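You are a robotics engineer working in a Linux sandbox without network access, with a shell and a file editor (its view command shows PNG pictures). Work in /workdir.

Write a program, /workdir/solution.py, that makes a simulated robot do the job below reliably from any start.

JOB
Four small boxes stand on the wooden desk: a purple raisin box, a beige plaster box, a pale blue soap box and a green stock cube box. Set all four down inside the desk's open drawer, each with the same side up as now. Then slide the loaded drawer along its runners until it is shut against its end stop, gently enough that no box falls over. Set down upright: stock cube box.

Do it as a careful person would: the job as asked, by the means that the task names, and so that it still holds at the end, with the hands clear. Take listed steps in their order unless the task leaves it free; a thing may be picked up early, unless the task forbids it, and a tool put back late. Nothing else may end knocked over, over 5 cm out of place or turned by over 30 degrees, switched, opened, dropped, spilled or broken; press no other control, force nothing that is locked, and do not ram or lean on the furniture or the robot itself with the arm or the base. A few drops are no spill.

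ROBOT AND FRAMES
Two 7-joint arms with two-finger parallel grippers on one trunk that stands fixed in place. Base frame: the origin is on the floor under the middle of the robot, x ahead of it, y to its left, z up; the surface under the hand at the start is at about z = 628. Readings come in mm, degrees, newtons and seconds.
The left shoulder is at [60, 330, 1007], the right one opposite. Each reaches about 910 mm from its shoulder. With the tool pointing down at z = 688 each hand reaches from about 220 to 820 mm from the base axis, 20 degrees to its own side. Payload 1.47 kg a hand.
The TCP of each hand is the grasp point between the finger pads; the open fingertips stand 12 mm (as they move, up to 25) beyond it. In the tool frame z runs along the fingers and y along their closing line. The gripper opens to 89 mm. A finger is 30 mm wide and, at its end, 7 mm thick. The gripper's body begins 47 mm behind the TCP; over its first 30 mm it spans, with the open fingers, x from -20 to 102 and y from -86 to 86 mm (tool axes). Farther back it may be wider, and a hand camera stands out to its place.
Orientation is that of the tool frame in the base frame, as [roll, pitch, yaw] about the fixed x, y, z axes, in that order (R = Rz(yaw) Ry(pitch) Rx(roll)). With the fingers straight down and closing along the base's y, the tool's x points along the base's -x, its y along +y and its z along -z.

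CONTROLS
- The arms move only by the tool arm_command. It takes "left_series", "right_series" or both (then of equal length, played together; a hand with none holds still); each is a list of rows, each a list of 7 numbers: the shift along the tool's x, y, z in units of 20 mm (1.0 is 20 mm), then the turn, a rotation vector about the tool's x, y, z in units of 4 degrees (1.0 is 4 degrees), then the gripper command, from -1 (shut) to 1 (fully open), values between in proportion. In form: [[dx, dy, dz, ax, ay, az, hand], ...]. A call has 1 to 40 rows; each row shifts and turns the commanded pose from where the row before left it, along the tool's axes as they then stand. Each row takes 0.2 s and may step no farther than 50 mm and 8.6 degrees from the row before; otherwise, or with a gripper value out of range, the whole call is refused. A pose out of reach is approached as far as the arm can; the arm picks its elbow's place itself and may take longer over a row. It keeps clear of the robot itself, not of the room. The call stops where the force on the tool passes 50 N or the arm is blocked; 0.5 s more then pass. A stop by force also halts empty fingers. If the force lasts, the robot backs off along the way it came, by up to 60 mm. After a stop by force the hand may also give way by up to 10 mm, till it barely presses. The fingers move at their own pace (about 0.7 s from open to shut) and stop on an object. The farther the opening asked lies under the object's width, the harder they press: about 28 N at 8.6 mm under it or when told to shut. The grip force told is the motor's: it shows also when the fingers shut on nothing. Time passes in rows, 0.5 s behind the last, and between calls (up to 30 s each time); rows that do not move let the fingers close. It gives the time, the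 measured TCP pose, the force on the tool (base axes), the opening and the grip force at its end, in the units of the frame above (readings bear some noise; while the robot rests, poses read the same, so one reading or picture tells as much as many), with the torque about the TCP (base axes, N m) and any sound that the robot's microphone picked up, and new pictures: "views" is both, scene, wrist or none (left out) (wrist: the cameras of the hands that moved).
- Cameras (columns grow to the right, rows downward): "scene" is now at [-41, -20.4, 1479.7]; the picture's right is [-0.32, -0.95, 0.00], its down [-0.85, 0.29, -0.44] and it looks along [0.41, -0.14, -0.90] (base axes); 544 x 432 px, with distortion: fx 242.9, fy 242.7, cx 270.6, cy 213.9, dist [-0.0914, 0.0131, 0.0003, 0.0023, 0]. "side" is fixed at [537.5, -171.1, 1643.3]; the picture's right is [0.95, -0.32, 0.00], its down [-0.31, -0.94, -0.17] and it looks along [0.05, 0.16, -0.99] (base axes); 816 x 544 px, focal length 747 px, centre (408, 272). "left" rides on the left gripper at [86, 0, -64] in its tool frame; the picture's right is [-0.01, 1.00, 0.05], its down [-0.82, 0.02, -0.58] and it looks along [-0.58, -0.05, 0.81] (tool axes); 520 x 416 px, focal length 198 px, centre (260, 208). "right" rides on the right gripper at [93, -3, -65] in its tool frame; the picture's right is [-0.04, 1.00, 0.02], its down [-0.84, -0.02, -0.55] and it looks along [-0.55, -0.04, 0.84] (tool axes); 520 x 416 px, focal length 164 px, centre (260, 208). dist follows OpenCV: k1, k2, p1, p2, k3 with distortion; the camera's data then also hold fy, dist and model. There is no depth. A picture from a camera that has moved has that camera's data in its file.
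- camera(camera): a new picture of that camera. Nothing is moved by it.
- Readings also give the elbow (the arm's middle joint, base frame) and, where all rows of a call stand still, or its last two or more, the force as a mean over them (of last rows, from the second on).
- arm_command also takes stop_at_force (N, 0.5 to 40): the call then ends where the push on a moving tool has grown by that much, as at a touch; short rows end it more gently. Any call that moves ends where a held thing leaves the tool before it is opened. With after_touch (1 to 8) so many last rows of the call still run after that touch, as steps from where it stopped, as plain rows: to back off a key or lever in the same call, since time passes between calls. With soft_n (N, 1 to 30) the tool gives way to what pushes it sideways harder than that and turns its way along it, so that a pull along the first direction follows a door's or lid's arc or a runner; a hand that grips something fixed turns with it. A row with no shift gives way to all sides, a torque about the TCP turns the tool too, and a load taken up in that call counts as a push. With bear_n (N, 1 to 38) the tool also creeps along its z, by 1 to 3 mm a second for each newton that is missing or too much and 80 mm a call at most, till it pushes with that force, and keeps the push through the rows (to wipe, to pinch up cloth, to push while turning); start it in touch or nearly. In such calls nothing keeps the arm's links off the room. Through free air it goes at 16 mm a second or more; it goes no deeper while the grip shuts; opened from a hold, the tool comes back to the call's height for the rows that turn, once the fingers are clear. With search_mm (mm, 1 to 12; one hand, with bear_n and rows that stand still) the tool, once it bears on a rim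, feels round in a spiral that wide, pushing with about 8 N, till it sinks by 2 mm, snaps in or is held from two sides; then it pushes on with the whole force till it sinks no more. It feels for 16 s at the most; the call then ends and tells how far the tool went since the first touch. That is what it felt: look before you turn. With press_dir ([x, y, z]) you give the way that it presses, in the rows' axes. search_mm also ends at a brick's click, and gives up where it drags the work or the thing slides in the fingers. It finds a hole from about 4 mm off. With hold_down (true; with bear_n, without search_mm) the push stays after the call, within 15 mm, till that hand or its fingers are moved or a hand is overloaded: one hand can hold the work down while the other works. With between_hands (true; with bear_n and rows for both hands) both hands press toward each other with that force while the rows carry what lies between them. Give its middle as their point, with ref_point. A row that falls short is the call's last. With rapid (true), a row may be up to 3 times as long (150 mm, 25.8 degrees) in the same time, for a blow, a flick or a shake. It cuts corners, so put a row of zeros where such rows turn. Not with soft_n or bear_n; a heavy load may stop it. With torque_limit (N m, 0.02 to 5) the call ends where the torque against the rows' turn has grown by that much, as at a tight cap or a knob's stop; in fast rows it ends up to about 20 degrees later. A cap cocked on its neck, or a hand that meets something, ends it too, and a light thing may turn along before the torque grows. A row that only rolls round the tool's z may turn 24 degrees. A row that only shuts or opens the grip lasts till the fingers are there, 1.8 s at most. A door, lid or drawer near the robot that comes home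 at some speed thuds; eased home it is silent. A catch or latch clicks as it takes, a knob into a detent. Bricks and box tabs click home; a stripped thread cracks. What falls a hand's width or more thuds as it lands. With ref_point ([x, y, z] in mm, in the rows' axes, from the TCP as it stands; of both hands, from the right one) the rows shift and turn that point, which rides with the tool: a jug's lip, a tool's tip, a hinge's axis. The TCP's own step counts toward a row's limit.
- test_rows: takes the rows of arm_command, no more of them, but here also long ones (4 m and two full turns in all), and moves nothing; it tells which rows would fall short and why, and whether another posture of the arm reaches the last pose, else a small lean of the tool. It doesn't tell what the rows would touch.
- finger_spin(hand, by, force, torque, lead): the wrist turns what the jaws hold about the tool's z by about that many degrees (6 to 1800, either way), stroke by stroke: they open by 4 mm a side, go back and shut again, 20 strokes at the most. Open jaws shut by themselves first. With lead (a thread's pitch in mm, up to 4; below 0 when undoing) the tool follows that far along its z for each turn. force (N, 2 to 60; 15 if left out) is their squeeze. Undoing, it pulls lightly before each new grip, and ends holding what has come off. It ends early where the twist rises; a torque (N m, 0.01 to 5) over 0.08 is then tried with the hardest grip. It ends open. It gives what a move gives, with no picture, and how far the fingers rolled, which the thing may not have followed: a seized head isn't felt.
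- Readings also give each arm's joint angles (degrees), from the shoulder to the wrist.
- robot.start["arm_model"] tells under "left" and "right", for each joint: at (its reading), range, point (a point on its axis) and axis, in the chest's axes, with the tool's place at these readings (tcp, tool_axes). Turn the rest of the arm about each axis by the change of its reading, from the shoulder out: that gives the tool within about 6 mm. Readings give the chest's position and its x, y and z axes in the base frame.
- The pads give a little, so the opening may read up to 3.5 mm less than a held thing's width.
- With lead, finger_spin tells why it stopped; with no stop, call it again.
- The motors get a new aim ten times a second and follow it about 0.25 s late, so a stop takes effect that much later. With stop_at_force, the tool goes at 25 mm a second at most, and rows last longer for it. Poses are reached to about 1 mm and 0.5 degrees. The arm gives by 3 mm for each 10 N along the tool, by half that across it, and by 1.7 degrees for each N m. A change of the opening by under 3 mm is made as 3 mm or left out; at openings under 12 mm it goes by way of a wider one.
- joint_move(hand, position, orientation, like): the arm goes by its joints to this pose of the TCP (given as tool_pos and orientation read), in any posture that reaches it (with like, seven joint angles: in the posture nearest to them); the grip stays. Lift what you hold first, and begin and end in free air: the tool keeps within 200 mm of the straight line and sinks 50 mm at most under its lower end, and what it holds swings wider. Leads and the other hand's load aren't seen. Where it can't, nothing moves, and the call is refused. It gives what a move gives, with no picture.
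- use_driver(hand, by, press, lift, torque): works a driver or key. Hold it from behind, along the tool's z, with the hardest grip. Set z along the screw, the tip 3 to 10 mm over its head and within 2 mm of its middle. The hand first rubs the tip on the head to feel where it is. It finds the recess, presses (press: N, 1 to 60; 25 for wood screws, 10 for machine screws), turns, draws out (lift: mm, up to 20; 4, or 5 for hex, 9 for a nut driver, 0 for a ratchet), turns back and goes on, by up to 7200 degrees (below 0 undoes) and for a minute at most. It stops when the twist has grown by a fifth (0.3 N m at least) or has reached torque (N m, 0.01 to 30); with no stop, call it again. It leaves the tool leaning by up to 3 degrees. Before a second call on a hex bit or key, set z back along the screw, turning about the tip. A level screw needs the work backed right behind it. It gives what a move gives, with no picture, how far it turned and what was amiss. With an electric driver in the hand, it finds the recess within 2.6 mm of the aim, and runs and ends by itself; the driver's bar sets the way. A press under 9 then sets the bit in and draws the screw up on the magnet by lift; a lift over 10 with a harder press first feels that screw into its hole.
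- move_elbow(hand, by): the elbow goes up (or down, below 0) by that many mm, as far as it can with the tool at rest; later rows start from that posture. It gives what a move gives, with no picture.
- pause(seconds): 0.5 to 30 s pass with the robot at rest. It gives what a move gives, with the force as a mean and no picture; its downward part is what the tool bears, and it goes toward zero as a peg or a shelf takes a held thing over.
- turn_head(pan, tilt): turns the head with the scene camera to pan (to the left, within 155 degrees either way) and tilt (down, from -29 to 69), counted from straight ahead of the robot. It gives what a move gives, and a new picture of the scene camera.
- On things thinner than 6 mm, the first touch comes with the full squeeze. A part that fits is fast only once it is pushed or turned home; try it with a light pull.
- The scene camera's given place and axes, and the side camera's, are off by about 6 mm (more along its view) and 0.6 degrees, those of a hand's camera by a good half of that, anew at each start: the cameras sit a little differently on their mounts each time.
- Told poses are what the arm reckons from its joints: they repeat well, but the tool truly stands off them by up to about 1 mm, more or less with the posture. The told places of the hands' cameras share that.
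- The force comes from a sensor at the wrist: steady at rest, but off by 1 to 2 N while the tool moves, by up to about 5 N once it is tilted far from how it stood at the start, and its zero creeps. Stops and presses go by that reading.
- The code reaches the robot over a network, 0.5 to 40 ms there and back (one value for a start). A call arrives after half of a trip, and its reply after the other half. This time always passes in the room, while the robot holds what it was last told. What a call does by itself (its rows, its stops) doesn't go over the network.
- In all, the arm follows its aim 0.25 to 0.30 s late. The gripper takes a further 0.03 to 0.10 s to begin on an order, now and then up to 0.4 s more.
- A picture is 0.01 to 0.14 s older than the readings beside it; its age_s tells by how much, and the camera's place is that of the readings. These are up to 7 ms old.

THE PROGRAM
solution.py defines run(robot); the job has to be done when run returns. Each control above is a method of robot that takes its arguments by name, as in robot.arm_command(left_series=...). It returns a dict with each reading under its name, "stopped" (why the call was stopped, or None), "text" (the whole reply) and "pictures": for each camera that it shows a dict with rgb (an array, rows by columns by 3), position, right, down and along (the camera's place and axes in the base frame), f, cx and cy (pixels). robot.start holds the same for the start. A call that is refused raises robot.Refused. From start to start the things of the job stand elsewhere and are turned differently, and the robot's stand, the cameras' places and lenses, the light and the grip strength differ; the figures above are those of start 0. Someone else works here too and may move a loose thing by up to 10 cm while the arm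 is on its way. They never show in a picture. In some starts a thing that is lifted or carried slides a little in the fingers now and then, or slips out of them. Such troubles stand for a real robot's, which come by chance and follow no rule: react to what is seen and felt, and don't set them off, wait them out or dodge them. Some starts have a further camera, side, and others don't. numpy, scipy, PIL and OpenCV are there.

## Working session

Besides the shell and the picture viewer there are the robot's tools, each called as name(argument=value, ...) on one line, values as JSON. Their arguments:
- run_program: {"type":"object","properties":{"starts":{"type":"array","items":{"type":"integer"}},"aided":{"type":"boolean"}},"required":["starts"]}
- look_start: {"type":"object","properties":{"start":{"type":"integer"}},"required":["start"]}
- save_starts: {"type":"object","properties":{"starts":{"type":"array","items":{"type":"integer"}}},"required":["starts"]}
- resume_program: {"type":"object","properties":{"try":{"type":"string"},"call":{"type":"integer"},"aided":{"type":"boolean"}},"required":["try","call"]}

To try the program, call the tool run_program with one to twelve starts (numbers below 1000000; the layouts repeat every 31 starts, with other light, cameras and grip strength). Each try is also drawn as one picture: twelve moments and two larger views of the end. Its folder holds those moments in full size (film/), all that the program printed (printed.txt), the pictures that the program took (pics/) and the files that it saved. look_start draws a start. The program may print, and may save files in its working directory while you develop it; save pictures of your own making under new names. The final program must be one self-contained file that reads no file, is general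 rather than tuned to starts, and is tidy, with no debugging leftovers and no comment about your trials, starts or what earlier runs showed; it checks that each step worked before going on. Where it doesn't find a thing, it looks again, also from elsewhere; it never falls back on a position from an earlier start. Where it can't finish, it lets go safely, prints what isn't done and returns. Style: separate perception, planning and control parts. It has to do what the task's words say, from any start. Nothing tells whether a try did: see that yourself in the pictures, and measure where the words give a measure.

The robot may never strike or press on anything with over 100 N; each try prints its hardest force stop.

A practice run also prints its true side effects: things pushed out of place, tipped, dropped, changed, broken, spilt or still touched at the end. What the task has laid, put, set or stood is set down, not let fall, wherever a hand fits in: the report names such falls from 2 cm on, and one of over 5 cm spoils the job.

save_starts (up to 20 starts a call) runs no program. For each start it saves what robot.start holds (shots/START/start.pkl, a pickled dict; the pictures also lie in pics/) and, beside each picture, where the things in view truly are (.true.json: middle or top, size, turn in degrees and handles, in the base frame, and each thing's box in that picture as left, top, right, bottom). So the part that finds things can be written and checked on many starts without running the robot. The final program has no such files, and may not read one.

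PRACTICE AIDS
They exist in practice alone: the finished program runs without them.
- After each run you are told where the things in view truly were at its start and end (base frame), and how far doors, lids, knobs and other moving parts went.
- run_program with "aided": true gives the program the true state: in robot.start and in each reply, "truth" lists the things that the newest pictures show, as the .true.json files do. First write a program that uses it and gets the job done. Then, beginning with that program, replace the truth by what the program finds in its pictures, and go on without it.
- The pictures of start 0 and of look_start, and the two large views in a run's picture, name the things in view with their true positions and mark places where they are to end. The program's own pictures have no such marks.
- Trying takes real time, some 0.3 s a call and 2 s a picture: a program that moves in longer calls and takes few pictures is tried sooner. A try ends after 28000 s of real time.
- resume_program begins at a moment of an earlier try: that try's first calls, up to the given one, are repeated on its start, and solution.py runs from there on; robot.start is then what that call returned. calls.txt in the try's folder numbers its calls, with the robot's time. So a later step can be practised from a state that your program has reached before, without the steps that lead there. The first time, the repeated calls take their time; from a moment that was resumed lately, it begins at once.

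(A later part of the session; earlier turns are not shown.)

```bash
cd /workdir; cat > summ.py <<'E'
import pickle,json,glob,sys,os
import numpy as np
def truth(n):
    th={}
    for f in glob.glob(f'shots/{n}/pics/*.true.json'):
        for t in json.load(open(f))['things']: th[t['name']]=t
    return th
if __name__=='__main__':
  for n in sorted(int(os.path.basename(p)) for p in glob.glob('shots/*')):
    s=pickle.load(open(f'shots/{n}/start.pkl','rb'))
    th=truth(n)
    d=th['left desk drawer']; i=th['inside of the left desk drawer']
    a=np.radians(i['yaw']+90); u=np.array([np.cos(a),np.sin(a)]); v=np.array([-u[1],u[0]])
    o=np.array(i['top'][:2])+u*(d['now']-140)
    out=f"{n:2d} {len(s['pictures'])} o=({o[0]:.0f},{o[1]:.0f}) a={i['yaw']+90:.0f} op={d['now']:.0f} |"
    for k in ['box of raisins','box of plasters','soap box','stock cube box','speaker']:
        if k in th:
            t=th[k]; p=np.array(t['centre'][:2])-o
            out+=f" {k.replace('box of ','')[:3]}({p@u:.0f},{p@v:.0f},{(t['yaw']-i['yaw']-90+90)%180-90:.0f},h{t['foot_top_z'][1]-t['foot_top_z'][0]:.0f})"
            if k!='speaker' and t['size'] not in ([60,42,22],[100,65,25],[88,56,30],[70,30,50]): out+=str(t['size'])
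    print(out)
E
python3 summ.py
```

```text
 0 4 o=(634,-165) a=4 op=278 | rai(27,196,84,h22) pla(151,45,15,h25) soa(5,-6,0,h30) sto(83,184,-85,h50) spe(86,-86,-82,h190)
 1 4 o=(606,434) a=40 op=275 | rai(160,157,-33,h22) pla(204,51,5,h25) soa(34,22,4,h30) sto(80,210,61,h50) spe(89,-83,-77,h190)
 2 4 o=(596,-153) a=2 op=211 | rai(7,158,-3,h22) pla(146,93,1,h25) soa(5,-8,0,h30) sto(139,204,30,h50) spe(85,-90,-85,h190)
 3 4 o=(564,-684) a=5 op=229 | rai(34,228,-71,h22) pla(207,76,-43,h25) soa(13,75,52,h30) sto(190,221,58,h50) spe(83,-88,-88,h190)
 4 4 o=(592,532) a=52 op=267 | rai(24,242,18,h22) pla(5,150,2,h25) soa(5,-8,0,h30) sto(151,155,-62,h50) spe(84,-88,-82,h190)
 5 4 o=(777,-308) a=42 op=267 | rai(75,255,-17,h22) pla(1,127,-2,h25) soa(5,24,-1,h30) sto(155,80,24,h50)
 6 4 o=(538,-725) a=5 op=224 | rai(221,197,2,h22) pla(224,38,-13,h25) soa(65,91,21,h30) sto(91,211,-53,h50)
 7 4 o=(548,521) a=48 op=229 | rai(150,229,69,h22) pla(206,43,-86,h25) soa(5,-7,0,h30) sto(44,156,-8,h50) spe(85,-91,-89,h190)
 8 4 o=(820,-169) a=52 op=200 | rai(209,251,36,h22) pla(-27,116,-79,h25) soa(5,-8,0,h30) sto(160,129,-69,h50)
 9 4 o=(431,-750) a=-3 op=206 | rai(-16,191,-74,h22) pla(231,59,-12,h25) soa(64,86,-86,h30) sto(161,198,-71,h50) spe(87,-73,-85,h130)
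10 4 o=(640,-87) a=1 op=294 | rai(167,50,-66,h22) pla(1,228,10,h25) soa(38,62,85,h30) sto(130,151,-41,h50) spe(76,-78,75,h190)
11 4 o=(748,399) a=86 op=226 | rai(225,199,-12,h22) pla(2,70,1,h25) soa(4,-8,0,h30) sto(124,147,-49,h50)
12 4 o=(740,-24) a=4 op=247 | rai(-10,231,29,h22) pla(146,72,-9,h25) soa(-23,78,-82,h30) sto(142,224,31,h50) spe(78,-76,-76,h130)
13 4 o=(693,-82) a=-2 op=255 | rai(135,35,23,h22) pla(14,104,0,h25) soa(5,-6,0,h30) sto(56,216,85,h50) spe(93,-88,-85,h190)
14 4 o=(832,43) a=42 op=225 | rai(-25,214,-15,h22) pla(209,119,-1,h25) soa(-31,-6,-88,h30) sto(58,117,-29,h50)
15 4 o=(575,418) a=47 op=276 | rai(29,226,-77,h22) pla(195,60,62,h25) soa(6,-8,0,h30) sto(93,102,62,h50) spe(85,-88,-82,h190)
16 4 o=(697,-56) a=1 op=228 | rai(-18,241,-36,h22) pla(27,101,40,h25) soa(5,-8,0,h30) sto(148,94,60,h50) spe(88,-88,-82,h190)
17 4 o=(581,453) a=48 op=289 | rai(-33,255,65,h22) pla(30,117,58,h25) soa(5,-7,0,h30) sto(146,147,-47,h50) spe(85,-87,-82,h190)
18 4 o=(579,-109) a=-5 op=235 | rai(161,257,-85,h22) pla(29,124,-21,h25) soa(-10,25,0,h30) sto(190,156,39,h50) spe(75,-85,-87,h190)
19 4 o=(563,-174) a=-4 op=277 | rai(10,90,-76,h22) pla(161,199,-49,h25) soa(5,-7,0,h30) sto(143,56,22,h50) spe(89,-88,-86,h190)
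20 4 o=(618,-112) a=1 op=200 | rai(-3,189,-70,h22) pla(155,66,61,h25) soa(47,59,80,h30) sto(96,222,10,h50) spe(88,-83,-83,h190)
21 4 o=(868,-225) a=41 op=233 | rai(120,100,-21,h22) pla(20,87,-86,h25) soa(5,-7,0,h30) sto(38,200,8,h50)
22 4 o=(739,380) a=89 op=292 | rai(162,51,-69,h22) pla(53,129,0,h25) soa(5,-6,0,h30) sto(78,228,60,h50)
23 4 o=(694,-59) a=44 op=200 | rai(178,85,23,h22) pla(77,72,4,h25) soa(5,-7,0,h30) sto(41,185,-73,h50)
24 4 o=(619,-116) a=0 op=256 | rai(64,201,-88,h22) pla(157,199,72,h25) soa(6,-7,0,h30) sto(109,32,-78,h50) spe(86,-86,-82,h130)
25 4 o=(764,523) a=97 op=280 | rai(26,246,65,h22) pla(-19,92,-75,h25) soa(5,-8,0,h30) sto(101,147,-33,h50)
26 4 o=(688,-10) a=4 op=294 | rai(-4,201,14,h22) pla(114,46,76,h25) soa(10,37,-87,h30) sto(63,196,82,h50) spe(93,-89,-86,h130)
27 4 o=(643,-33) a=6 op=210 | rai(227,209,25,h22) pla(179,48,-85,h25) soa(44,50,84,h30) sto(67,168,-83,h50) spe(87,-82,89,h130)
28 4 o=(795,-253) a=41 op=292 | rai(117,97,47,h22) pla(-2,236,37,h25) soa(-20,43,46,h30) sto(174,210,-13,h50)
29 4 o=(559,516) a=48 op=254 | rai(23,257,42,h22) pla(97,84,-18,h25) soa(5,-6,0,h30) sto(129,196,22,h50)
30 4 o=(807,-169) a=45 op=200 | rai(-4,186,24,h22) pla(227,174,-19,h25) soa(5,-7,0,h30) sto(31,85,0,h50)
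31 4 o=(634,-165) a=4 op=278 | rai(27,196,84,h22) pla(151,45,15,h25) soa(5,-6,0,h30) sto(83,184,-85,h50) spe(86,-86,-82,h190)
32 4 o=(606,434) a=40 op=275 | rai(160,157,-33,h22) pla(204,51,5,h25) soa(34,22,4,h30) sto(80,210,61,h50) spe(89,-83,-77,h190)
33 4 o=(596,-153) a=2 op=211 | rai(7,158,-3,h22) pla(146,93,1,h25) soa(5,-8,0,h30) sto(139,204,30,h50) spe(85,-90,-85,h190)
34 4 o=(564,-684) a=5 op=229 | rai(34,228,-71,h22) pla(207,76,-43,h25) soa(13,75,52,h30) sto(190,221,58,h50)
35 4 o=(592,532) a=52 op=267 | rai(24,242,18,h22) pla(5,150,2,h25) soa(5,-8,0,h30) sto(151,155,-62,h50) spe(84,-88,-82,h190)
36 4 o=(777,-308) a=42 op=267 | rai(75,255,-17,h22) pla(1,127,-2,h25) soa(5,24,-1,h30) sto(155,80,24,h50)
37 4 o=(538,-725) a=5 op=224 | rai(221,197,2,h22) pla(224,38,-13,h25) soa(65,91,21,h30) sto(91,211,-53,h50) spe(92,-84,77,h190)
38 4 o=(548,521) a=48 op=229 | rai(150,229,69,h22) pla(206,43,-86,h25) soa(5,-7,0,h30) sto(44,156,-8,h50) spe(85,-91,-89,h190)
39 4 o=(820,-169) a=52 op=200 | rai(209,251,36,h22) pla(-27,116,-79,h25) soa(5,-8,0,h30) sto(160,129,-69,h50) spe(84,-88,-82,h190)
```

```bash
cd /workdir; mkdir -p v; cat > mont.py <<'E'
import sys,cv2,numpy as np
def mont(ims,cols,w=None):
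    w=w or max(i.shape[1] for i in ims)
    ims=[cv2.resize(i,(w,int(i.shape[0]*w/i.shape[1])),interpolation=cv2.INTER_AREA if w<i.shape[1] else cv2.INTER_CUBIC) for i in ims]
    h=max(i.shape[0] for i in ims)
    rows=(len(ims)+cols-1)//cols
    o=np.zeros((rows*h,cols*w,3),np.uint8)
    for k,i in enumerate(ims): o[k//cols*h:k//cols*h+i.shape[0],k%cols*w:k%cols*w+w]=i
    return o
if __name__=='__main__':
    out,cols,w=sys.argv[1],int(sys.argv[2]),int(sys.argv[3])
    ims=[]
    for f in sys.argv[4:]:
        i=cv2.imread(f); cv2.putText(i,'/'.join(f.split('/')[-3:]).replace('/pics',''),(3,16),0,0.55,(0,255,255),2); ims.append(i)
    cv2.imwrite(out,mont(ims,cols,w))
E
python3 mont.py v/a.png 4 480 shots/{1,2,3,5,6,8,9,11,12,21,22,25}/pics/000_scene.png; python3 mont.py v/b.png 3 640 shots/{1,3,8,9,11,13,21,24,25}/pics/000_side.png
```

```text
(no output)
```

View /workdir/v/a.png

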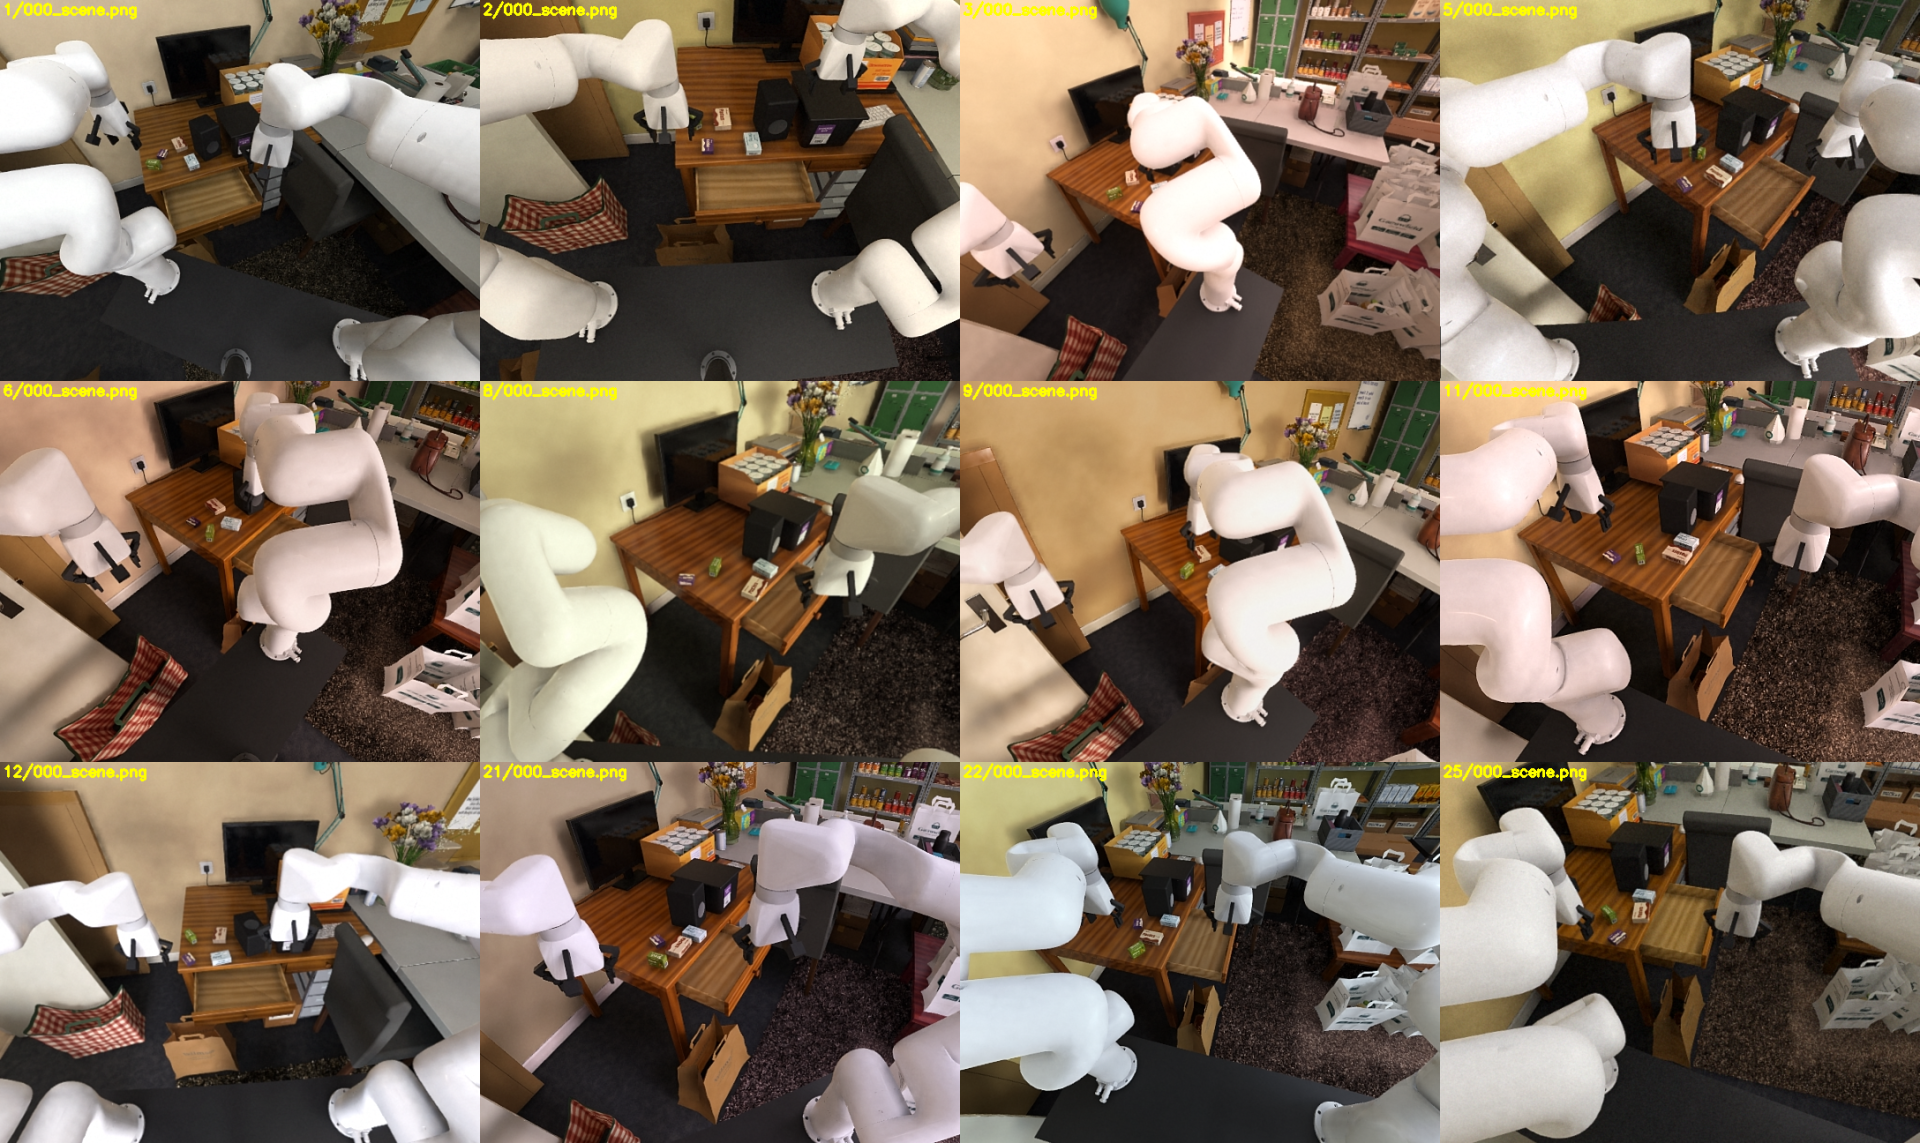

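View /workdir/v/b.png

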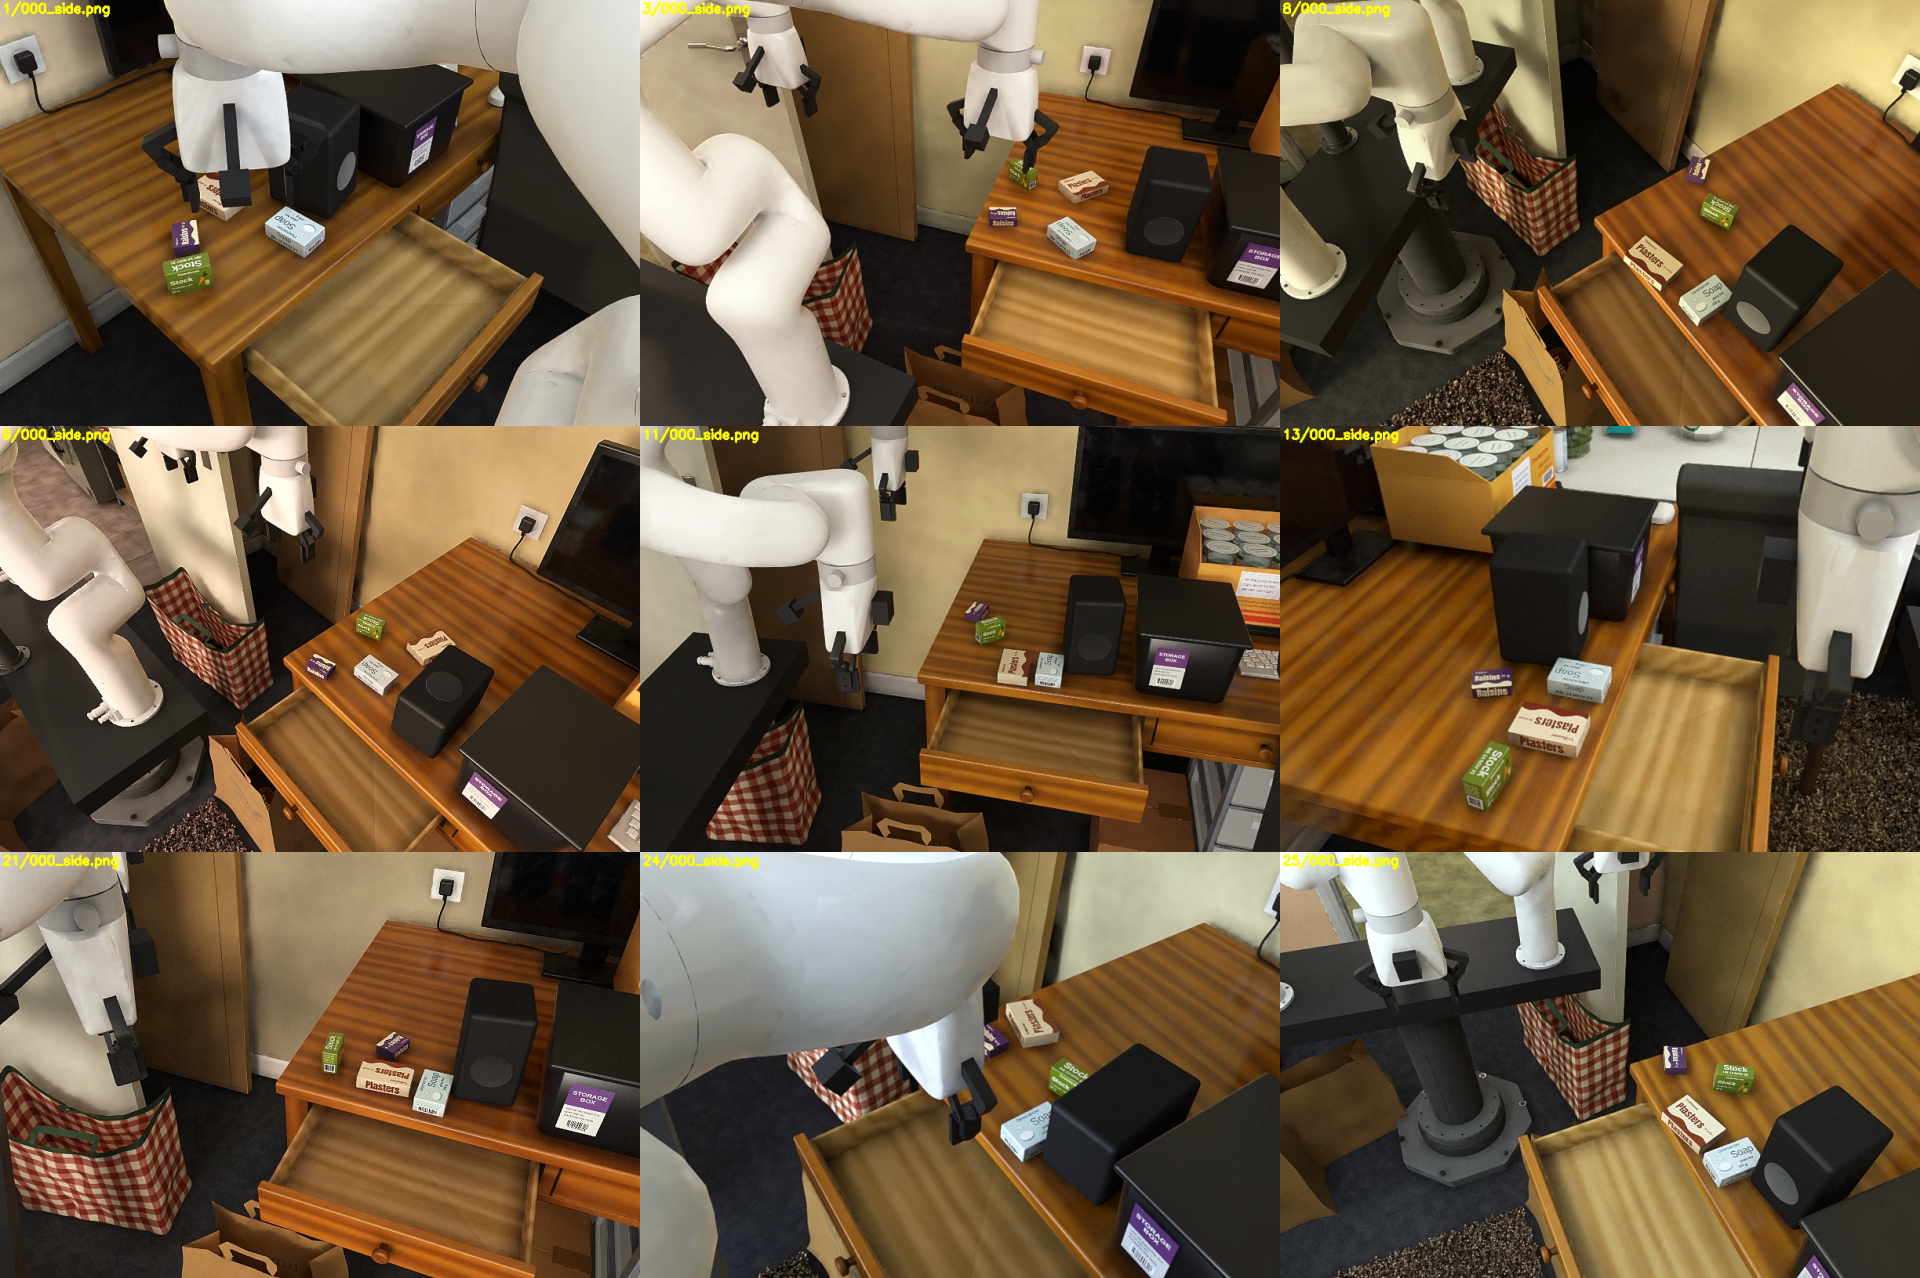

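```bash
cd /workdir; python3 mont.py v/a.png 4 480 shots/{3,8,9,11,21,25}/pics/000_{left,right}.png; python3 - <<'E'
import pickle,numpy as np
from scipy.spatial.transform import Rotation as Ro
np.set_printoptions(precision=2,suppress=True,linewidth=200)
for n in list(range(0,40,3)):
    s=pickle.load(open(f'shots/{n}/start.pkl','rb'))
    o=f'{n} '
    for h in('left','right'):
        R=Ro.from_euler('xyz',s[h+'_orientation'],degrees=True).as_matrix(); p=s['pictures'][h]
        o+=f"{(R.T@(p['position']-s[h+'_tool_pos'])).round()} {R.T@p['along']} {np.round(s[h+'_orientation'])} {'dist' in p} {np.round(s[h+'_joint angles'])} | "
    print(o)
E
```

```text
0 [ 85.   0. -63.] [-0.58 -0.05  0.81] [-180.    0. -180.] False [  47.   -9.  -18.  113.   -3.   75. -150.] | [ 92.  -4. -65.] [-0.55 -0.04  0.84] [180.   0. 180.] False [  64.  -33.  -36.  123.  -19.   85. -146.] | 
3 [ 87.   0. -65.] [-0.58  0.    0.81] [180.   0. 180.] False [  33.   13.    9.   97.   -2.   71. -137.] | [ 90.  -5. -68.] [-0.49  0.02  0.87] [180.   0. 180.] False [-75. -25.  43. 125.  17.  75. 140.] | 
6 [ 94.  -0. -67.] [-0.5  -0.04  0.87] [-180.    0. -180.] False [  45.    8.    7.   88.   -1.   84. -128.] | [ 91.  -2. -68.] [-0.46  0.04  0.89] [ 180.    0. -180.] False [-55. -30.  16. 125.   8.  84. 137.] | 
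9 [ 88.   1. -67.] [-0.47  0.01  0.88] [180.   0. 180.] False [  26.    9.   15.   94.   -2.   77. -138.] | [ 93.  -2. -65.] [-0.5   0.04  0.87] [-180.    0.  180.] False [-69. -22.  38. 117.  14.  82. 144.] | 
12 [ 83.   7. -64.] [-0.51  0.03  0.86] [-180.    0.  180.] False [  92.  -38.  -66.  121.  -35.   78. -140.] | [ 94.  -5. -67.] [-0.48  0.02  0.88] [-180.    0. -180.] False [  99.  -24.  -65.  113.  -22.   79. -139.] | 
15 [ 89.   3. -67.] [-0.51  0.07  0.86] [-180.    0.  180.] False [-58. -30.  24. 136.  12.  73. 139.] | [ 86.  -1. -64.] [-0.55 -0.01  0.83] [-180.    0. -180.] False [  42.   18.    5.   82.   -2.   80. -133.] | 
18 [ 90.   3. -67.] [-0.47  0.07  0.88] [180.   0. 180.] False [-14.   8. -28.  97.   4.  76. 137.] | [ 93.   0. -66.] [-0.57 -0.04  0.82] [180.   0. 180.] False [  94.  -33.  -69.  122.  -32.   74. -141.] | 
21 [ 90.   4. -69.] [-0.53  0.02  0.85] [180.   0. 180.] False [  34.   -7.   -4.  109.   -0.   77. -150.] | [ 86.  -2. -68.] [-0.51 -0.01  0.86] [ 180.    0. -180.] False [  75.  -50.  -40.  125.  -30.   96. -137.] | 
24 [ 90.   4. -69.] [-0.48  0.06  0.87] [-180.    0.  180.] False [  47.   -9.  -18.  119.   -3.   70. -150.] | [ 88.  -1. -68.] [-0.55  0.06  0.83] [ 180.   -0. -180.] False [  66.  -24.  -38.  126.  -15.   73. -146.] | 
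27 [ 88.  -5. -67.] [-0.56 -0.    0.83] [-180.    0. -180.] False [  92.  -38.  -66.  123.  -35.   78. -140.] | [ 89.  -1. -64.] [-0.45 -0.05  0.89] [-180.    0.  180.] False [  66.  -17.  -36.  115.  -10.   79. -147.] | 
30 [ 92.  -3. -68.] [-0.55  0.06  0.83] [ 180.    0. -180.] False [  47.  -10.  -18.  118.   -3.   71. -150.] | [ 87.  -0. -67.] [-0.57  0.03  0.82] [-180.    0.  180.] False [  80.  -46.  -60.  118.  -39.   89. -150.] | 
33 [ 85.  -1. -67.] [-0.46  0.03  0.89] [-180.    0.  180.] False [  25.   -4.    5.  109.    0.   76. -150.] | [ 93.  -1. -66.] [-0.58 -0.01  0.81] [-180.   -0. -180.] False [  80.  -38.  -61.  129.  -34.   75. -145.] | 
36 [ 88.   7. -63.] [-0.46  0.07  0.89] [-180.    0.  180.] False [  37.   -7.    5.  110.    1.   77. -138.] | [ 93.   2. -69.] [-0.57  0.    0.82] [180.   0. 180.] False [-69. -18.  45. 116.  13.  78. 152.] | 
39 [ 90.   0. -64.] [-0.5   0.04  0.86] [ 180.    0. -180.] False [  32.   60. -100.  100.   58.   94.  109.] | [ 88.   2. -66.] [-0.47  0.03  0.88] [-180.    0. -180.] False [ 115.  -48.  -83.   96.  -47.   91. -146.] | 
```

View /workdir/v/a.png

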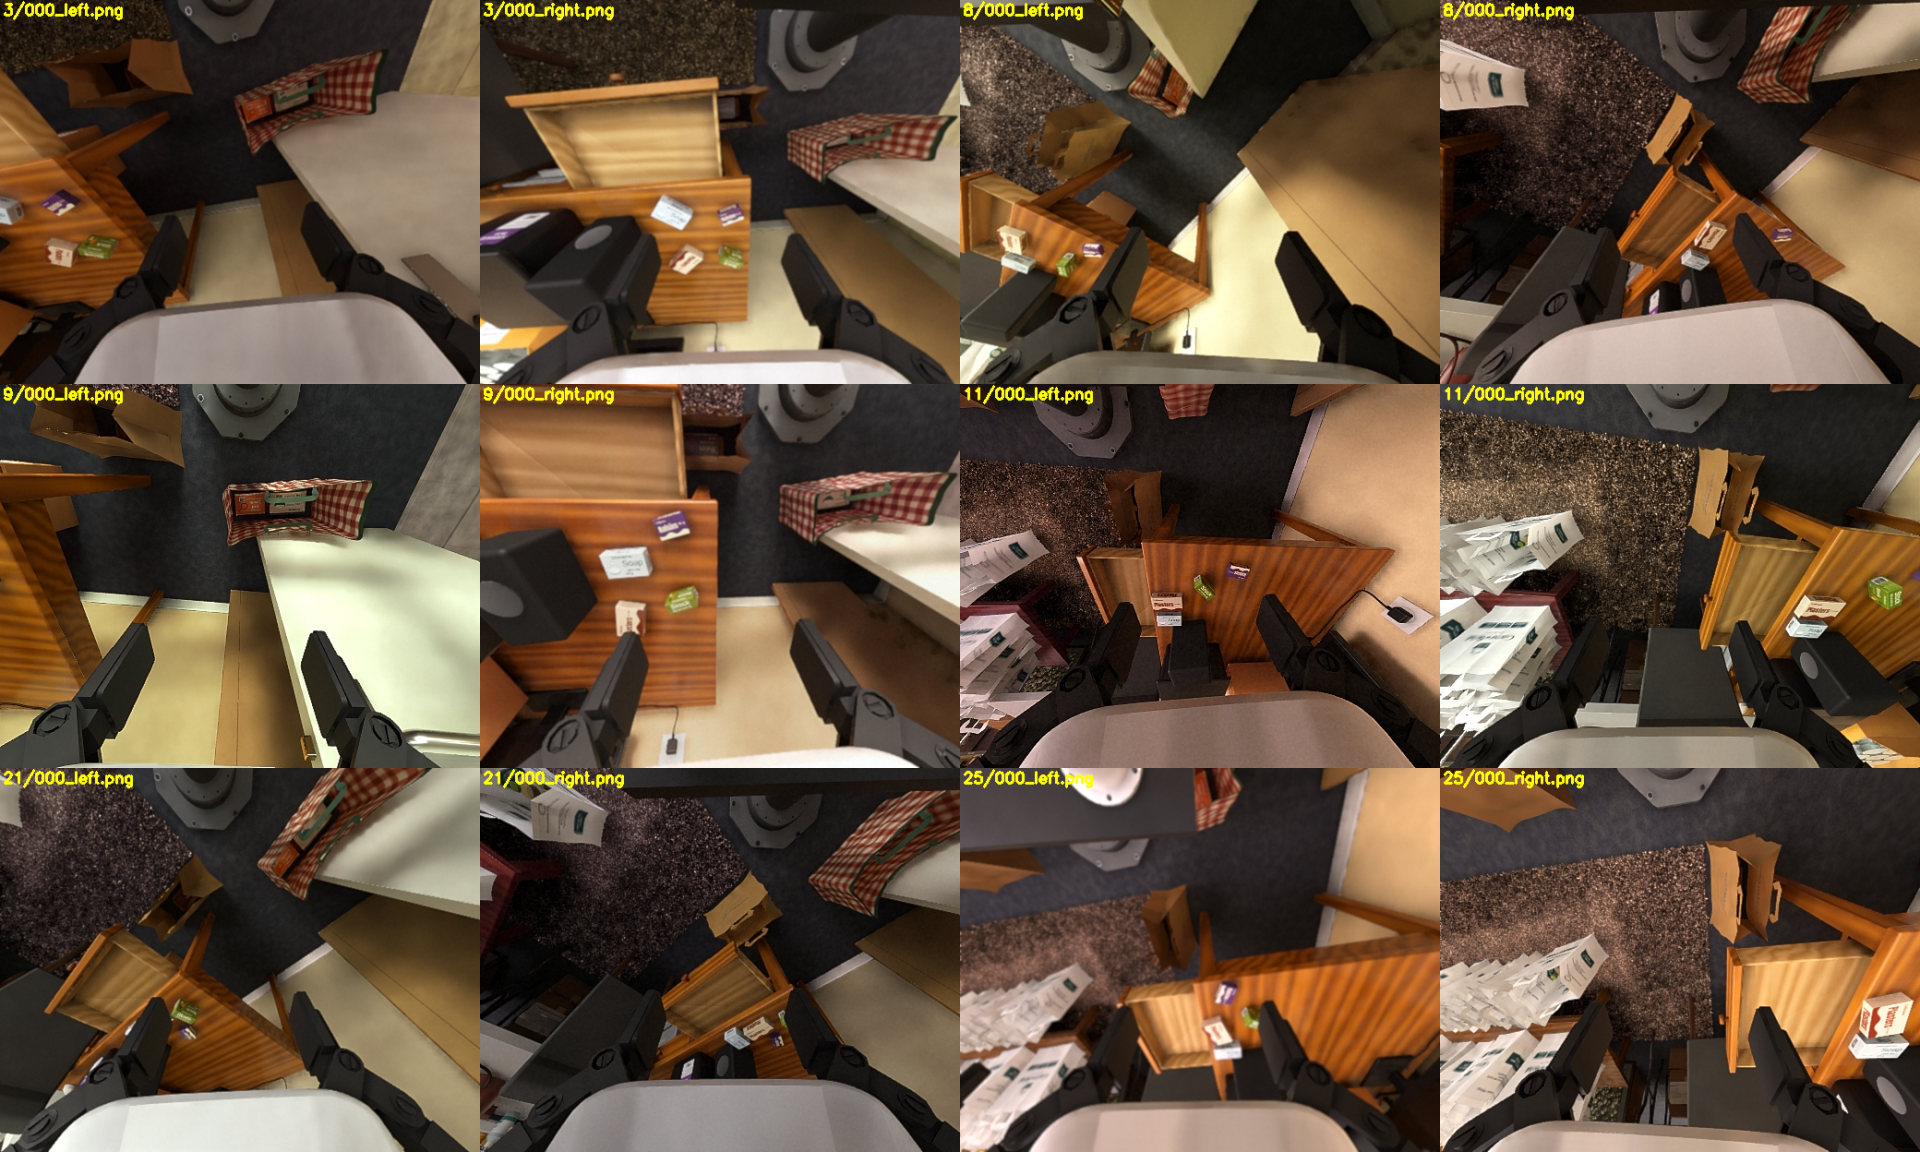

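```bash
cd /workdir; cat > reach.py <<'E'
import numpy as np
from summ import truth
for n in range(31):
    th=truth(n); o=f'{n:2d} '
    for k in ['box of raisins','box of plasters','soap box','stock cube box']:
        t=th[k]; c=np.array(t['centre'])
        o+=f" {k.replace('box of ','')[:3]}"
        for S in ([60,330,1007],[60,-330,1007]):
            d=c-S; az=np.degrees(np.arctan2(d[1],d[0]))
            o+=f" {np.hypot(*d[:2]):4.0f}/{(t['yaw']-az+90)%180-90:3.0f}"
    i=th['inside of the left desk drawer']; d=th['left desk drawer']
    a=np.radians(i['yaw']+90); u=np.array([np.cos(a),np.sin(a),0])
    for nm,c in (('in',np.array(i['top'])),('knob',np.array(d['handles'][0])),('shut',np.array(d['handles'][0])+u*d['now'])):
        o+=' '+nm
        for S in ([60,330,1007],[60,-330,1007]): o+=f" {np.hypot(*(c-S)[:2]):4.0f}"
    print(o)
E
python3 reach.py
```

```text
 0  rai  658/-65  690/ 56 pla  845/ 50  754/  2 soa  766/ 45  600/-11 sto  713/-56  735/ 70 in  667  463 knob  569  272 shut  714  535
 1  rai  655/-23 1139/-53 pla  724/ 23 1149/ -9 soa  576/ 30  977/-11 sto  569/ 67 1085/ 37 in  443  809 knob  309  617 shut  501  877
 2  rai  628/ 30  634/-33 pla  780/ 32  733/-19 soa  730/ 44  567/-15 sto  722/ 54  772/  2 in  672  497 knob  556  311 shut  676  504
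 3  rai  940/ -9  533/-53 pla 1159/ 15  750/-18 soa 1068/-62  581/ 86 sto 1029/-68  684/ 73 in 1103  551 knob 1062  436 shut 1112  569
 4  rai  513/ 24 1090/ -1 pla  513/ 18 1046/-12 soa  577/ 32 1017/ -6 sto  653/-50 1189/-75 in  465  887 knob  332  685 shut  514  949
 5  rai  722/ 59  656/  2 pla  834/ 81  644/ 30 soa  937/ 82  706/ 38 sto  912/-83  801/ 53 in  954  626 knob  980  512 shut  955  670
 6  rai 1081/ 58  704/ 22 pla 1217/ 47  775/ 18 soa 1097/ 87  612/ 55 sto 1002/  9  578/-30 in 1133  563 knob 1095  460 shut 1137  575
 7  rai  619/ 70 1192/ 48 pla  701/-70 1192/ 82 soa  532/ 27  985/-12 sto  519/  1 1067/-28 in  447  895 knob  295  697 shut  469  918
 8  rai  714/-77  841/ 53 pla  792/  8  685/-45 soa  917/ 85  785/ 40 sto  812/  4  841/-43 in  906  732 knob  924  598 shut  904  728
 9  rai  961/ -9  431/-45 pla 1198/ 45  711/ 17 soa 1091/-23  555/-51 sto 1043/-15  589/-51 in 1119  517 knob 1073  420 shut 1122  519
10  rai  830/-39  803/-87 pla  607/ 29  745/-28 soa  712/-64  688/ 60 sto  755/-20  810/-69 in  598  489 knob  478  325 shut  665  571
11  rai  591/ 43 1091/ 12 pla  623/ 80  961/ 37 soa  700/ 80 1011/ 40 sto  586/ 17 1023/-20 in  682  937 knob  702  798 shut  682  952
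12  rai  666/ 44  846/ -6 pla  865/ 13  908/-30 soa  708/-55  756/ 72 sto  815/ 43  970/  1 in  677  646 knob  527  466 shut  713  685
13  rai  859/ 47  818/  1 pla  721/ 23  740/-30 soa  763/ 31  682/-23 sto  725/-81  836/ 49 in  659  576 knob  510  406 shut  702  621
14  rai  627/ 40  798/-13 pla  849/ 45 1039/  6 soa  815/-23  829/-71 sto  755/ 25  889/-21 in  788  776 knob  735  585 shut  795  796
15  rai  455/-66  995/ 82 pla  663/ 85 1111/ 52 soa  532/ 38  913/ -8 sto  552/ 85 1019/ 49 in  423  775 knob  325  576 shut  474  846
16  rai  632/-22  802/-75 pla  722/ 64  762/ 12 soa  754/ 32  696/-21 sto  836/ 81  867/ 36 in  672  613 knob  521  439 shut  692  637
17  rai  411/ 72  980/ 41 pla  506/ 80  994/ 43 soa  544/ 35  946/ -8 sto  607/-32 1114/-62 in  422  794 knob  318  594 shut  485  878
18  rai  729/-74  841/ 57 pla  642/  4  654/-58 soa  658/ 34  567/-31 sto  782/ 57  807/  7 in  605  482 knob  468  331 shut  629  508
19  rai  664/-41  574/ 75 pla  747/-28  759/-80 soa  720/ 41  528/-20 sto  794/ 53  680/  1 in  615  402 knob  506  244 shut  664  468
20  rai  607/-44  686/ 75 pla  804/ 90  768/ 40 soa  715/-67  665/ 56 sto  686/ 30  786/-23 in  667  543 knob  536  364 shut  665  540
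21  rai  924/ 46  872/  3 pla  902/-13  788/-59 soa  989/ 75  823/ 34 sto  801/ 77  760/ 27 in  961  739 knob  951  592 shut  967  763
22  rai  665/  1 1077/-34 pla  561/ 78  943/ 35 soa  687/ 84  990/ 43 sto  471/-47  912/ 89 in  684  877 knob  738  760 shut  677  936
23  rai  732/ 83  837/ 34 pla  699/ 72  741/ 18 soa  753/ 75  697/ 21 sto  582/ -6  688/-68 in  731  634 knob  726  453 shut  732  631
24  rai  669/-67  749/ 58 pla  757/-89  827/ 42 soa  724/ 39  602/-20 sto  786/-46  712/ 82 in  629  492 knob  506  322 shut  667  540
25  rai  495/-40  964/-80 pla  636/  7 1027/-31 soa  738/ 81 1115/ 47 sto  611/ 37 1083/  4 in  723 1015 knob  759  903 shut  722 1062
26  rai  626/ 31  802/-22 pla  791/-79  827/ 53 soa  704/-57  728/ 68 sto  691/-82  854/ 48 in  590  566 knob  454  400 shut  660  646
27  rai  798/ 40  948/ -3 pla  812/-58  839/ 75 soa  693/-64  714/ 60 sto  660/-60  788/ 66 in  633  589 knob  501  409 shut  638  594
28  rai  875/-62  793/ 71 pla  708/-67  632/ 54 soa  893/-54  699/ 79 sto  793/ 51  808/  2 in  923  621 knob  942  493 shut  930  688
29  rai  496/ 41 1085/ 17 pla  592/ -2 1096/-33 soa  540/ 28  986/-11 sto  603/ 27 1160/  2 in  435  871 knob  292  674 shut  478  920
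30  rai  716/-80  678/ 44 pla  814/ 41  902/ -4 soa  906/ 78  773/ 33 sto  823/ 75  749/ 26 in  889  715 knob  885  562 shut  888  712
```

```bash
cd /workdir; cat > solution.py <<'E'
import numpy as np, pickle, os, time
from scipy.spatial.transform import Rotation as Ro
def tool(yaw,tilt=0,side=0):
    return (Ro.from_euler('z',yaw,degrees=True)*Ro.from_euler('y',-tilt,degrees=True)*Ro.from_euler('x',side,degrees=True)).as_matrix()@np.diag([-1.,1,-1])
def run(robot):
    st={'r':robot.start}; log=[]
    print(os.getcwd(), os.listdir('.'), os.path.exists('/workdir/summ.py'), os.cpu_count(), [a for a in dir(robot) if a[0]!='_'])
    def pose(h):
        r=st['r']; return np.array(r[h+'_tool_pos']),Ro.from_euler('xyz',r[h+'_orientation'],degrees=True).as_matrix()
    def rows(h,p,R,g=1):
        p0,R0=pose(h); rv=Ro.from_matrix(R0.T@R).as_rotvec()
        n=int(max(1,np.ceil(np.linalg.norm(p-p0)/40),np.ceil(np.degrees(np.linalg.norm(rv))/8)))
        return [[*((R0@Ro.from_rotvec(rv*i/n).as_matrix()).T@(p-p0)/n/20),*(np.degrees(rv)/n/4),g] for i in range(n)]
    def mv(h,p,R,g=1,views=None):
        p=np.array(p,float); kw={h+'_series':[[float(x) for x in r] for r in rows(h,p,R,g)]}
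        t=robot.test_rows(**kw); print('TEST',{k:v for k,v in t.items() if k!='truth'})
        if views: kw['views']=views
        r=st['r']=robot.arm_command(**kw); log.append(r)
        print(r['t'],p,r[h+'_tool_pos'],r[h+'_orientation'],r[h+'_joint angles'],r[h+'_elbow'],r[h+'_force'],r['stopped'])
        return r
    r=mv('left',[500,100,1000],tool(0),views='wrist'); print(r['text'])
    mv('left',[600,50,950],tool(0),views='wrist')
    mv('left',[650,0,900],tool(-30),views='wrist')
    mv('left',[650,100,950],tool(-90),views='wrist')
    mv('left',[450,100,950],tool(-90),views='wrist')
    mv('left',[450,100,950],tool(-170),views='wrist')
    mv('left',[450,100,950],tool(-90))
    mv('left',[450,150,780],tool(-90,20),views='wrist')
    mv('left',[450,250,1050],tool(-45))
    mv('right',[500,-200,980],tool(0),views='wrist')
    mv('right',[480,-200,850],tool(0),views='wrist')
    mv('right',[340,-200,850],tool(0),views='wrist')
    mv('right',[400,-300,850],tool(90),views='wrist')
    mv('right',[650,-250,1000],tool(90),views='wrist')
    mv('right',[600,-150,1000],tool(0,-30),views='wrist')
    mv('right',[600,-170,1150],tool(0,45))
    mv('right',[680,-150,1200],tool(0,90),views='both'); log.append(robot.camera(camera='side'))
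    mv('right',[680,-150,1200],tool(0,90),g=0); log.append(robot.pause(seconds=1)); log.append(robot.camera(camera='side'))
    mv('right',[680,-150,1200],tool(0,90)@Ro.from_euler('z',-90,degrees=True).as_matrix()); log.append(robot.camera(camera='side'))
    print(log[-1].keys(), log[-1]['text'])
    mv('right',[500,-250,1100],tool(0))
    t=robot.test_rows(right_series=[[-30,0,0,0,0,0,1]]); print(t['text'])
    t=robot.test_rows(right_series=[[0,0,0,0,0,30,1]]); print(t['text'])
    for like in ([0,0,0,100,0,80,170],[-60,-20,50,110,0,80,140]):
        try:
            r=st['r']=robot.joint_move(hand='right',position=[450,-300,1100],orientation=[180,0,180],like=like); print(r['text'])
        except robot.Refused as e: print('REF',e)
    pickle.dump((robot.start,log),open('log.pkl','wb'))
E
```

```text
(no output)
```

run_program(starts=[0], aided=true)

```text
start 0: the program ran to its end; ended at 47 s after 48 calls; force stops 0; side effects: none; picture: runs/003_start0/film.png
truly, at the start (base frame, mm): box of raisins middle [647.0, 32.0, 747.0], turned -92.0 degrees; inside of the left desk drawer top [496.0, -175.0, 628.0], turned -86.0 degrees; box of plasters middle [781.0, -110.0, 748.0], turned -161.0 degrees; soap box middle [639.0, -171.0, 751.0], turned 4.0 degrees; stock cube box middle [704.0, 24.0, 761.0], turned -81.0 degrees; left desk drawer middle [488.0, -175.0, 643.0], slid to 278.0 (shut 0.0, open 300.0); speaker middle [725.0, -245.0, 831.0], turned -78.0 degrees; storage box lid middle [754.0, -439.0, 892.0], turned -86.0 degrees
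truly, at the end (base frame, mm): box of raisins middle [647.0, 32.0, 747.0], turned -92.0 degrees; inside of the left desk drawer top [496.0, -175.0, 628.0], turned -86.0 degrees; box of plasters middle [781.0, -110.0, 748.0], turned -161.0 degrees; soap box middle [639.0, -171.0, 751.0], turned 4.0 degrees; stock cube box middle [704.0, 24.0, 761.0], turned -81.0 degrees; left desk drawer middle [488.0, -175.0, 643.0], slid to 278.0 (shut 0.0, open 300.0); speaker middle [725.0, -245.0, 831.0], turned -78.0 degrees; storage box lid middle [754.0, -439.0, 892.0], turned -86.0 degrees
truly, parts that move: left desk drawer slides from 0 (shut) to 300 (open) mm: 278 at the start, 278 to 278 on the way, 278 at the end
] [679.8, -150.1, 1200.1] [109.1, 89.8, 109.2] [118.5, -49.5, -75.1, 118.3, -142.4, 59.5, -80.7] [207.0, -493.8, 1206.9] [0.8, 1.4, 0.1] None
TEST {'stopped': None, 'text': 'every row is in reach', 'every row is in reach': '', 'pictures': {}}
35.0 [ 680. -150. 1200.] [680.0, -150.3, 1200.3] [-90.0, -0.3, -90.2] [108.3, -19.2, -79.8, 114.4, -134.7, 40.6, -149.1] [137.2, -397.0, 1286.9] [1.1, 1.0, 0.5] None
dict_keys(['stopped', 'text', 'taken', 'truth', 'pictures']) taken
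TEST {'stopped': None, 'text': 'every row is in reach', 'every row is in reach': '', 'pictures': {}}
38.8 [ 500. -250. 1100.] [500.3, -248.8, 1100.6] [179.9, 0.2, -179.7] [103.1, -33.3, -69.0, 99.6, -30.9, 92.9, -144.4] [140.9, -460.0, 1262.0] [-0.2, -0.2, -0.1] None
right hand would fall short: row 1 (row 1: joint 1 at its end (1 is at the shoulder); short by 416.0 mm and 0.0 degrees; no clear posture reaches the last pose from here)
every row is in reach
t: 45.8
left_tool_pos: [451.3, 249.0, 1049.9]
left_orientation: [-179.7, 0.0, 135.0]
left_force: [-0.3, -0.2, 0.2]
left_torque: [0.03, -0.03, 0.0]
left_finger_gap: 88.8
left_grip_force: 0.1
left_joint angles: [-53.7, 83.7, 131.5, 111.6, -64.8, 124.7, -156.5]
left_elbow: [261.9, 538.1, 1074.0]
right_tool_pos: [450.1, -300.0, 1100.1]
right_orientation: [-180.0, 0.0, -179.9]
right_force: [0.2, 0.0, 0.0]
right_torque: [0.0, 0.03, 0.01]
right_finger_gap: 88.8
right_grip_force: 0.1
right_joint angles: [-32.0, -19.6, 29.7, 111.9, 9.6, 85.4, 175.3]
right_elbow: [26.8, -279.0, 1297.9]
chest position: [-0.1, -0.1, 1007.1]
chest axes: [[1.0, 0.0, 0.0], [0.0, 1.0, 0.0], [0.0, 0.0, 1.0]]
head pan, tilt: [-18.6, 64.1]
hardest press of base, trunk or arm so far: 67 N
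stops so far: 2
t: 47.1
left_tool_pos: [451.3, 249.0, 1050.0]
left_orientation: [-179.7, 0.0, 135.0]
left_force: [-0.5, -0.1, 0.0]
left_torque: [0.01, -0.06, -0.01]
left_finger_gap: 88.8
left_grip_force: 0.0
left_joint angles: [-53.7, 83.7, 131.5, 111.7, -64.8, 124.7, -156.5]
left_elbow: [261.9, 538.1, 1074.0]
right_tool_pos: [450.5, -300.3, 1100.1]
right_orientation: [-180.0, 0.0, -179.9]
right_force: [0.2, -0.4, 0.0]
right_torque: [0.04, 0.02, 0.01]
right_finger_gap: 88.8
right_grip_force: 0.1
right_joint angles: [-62.8, -30.4, 50.0, 110.9, 22.8, 89.7, 162.8]
right_elbow: [41.1, -205.1, 1277.1]
chest position: [-0.1, -0.1, 1007.1]
chest axes: [[1.0, 0.0, 0.0], [0.0, 1.0, 0.0], [0.0, 0.0, 1.0]]
head pan, tilt: [-18.6, 64.1]
hardest press of base, trunk or arm so far: 67 N
stops so far: 2
```

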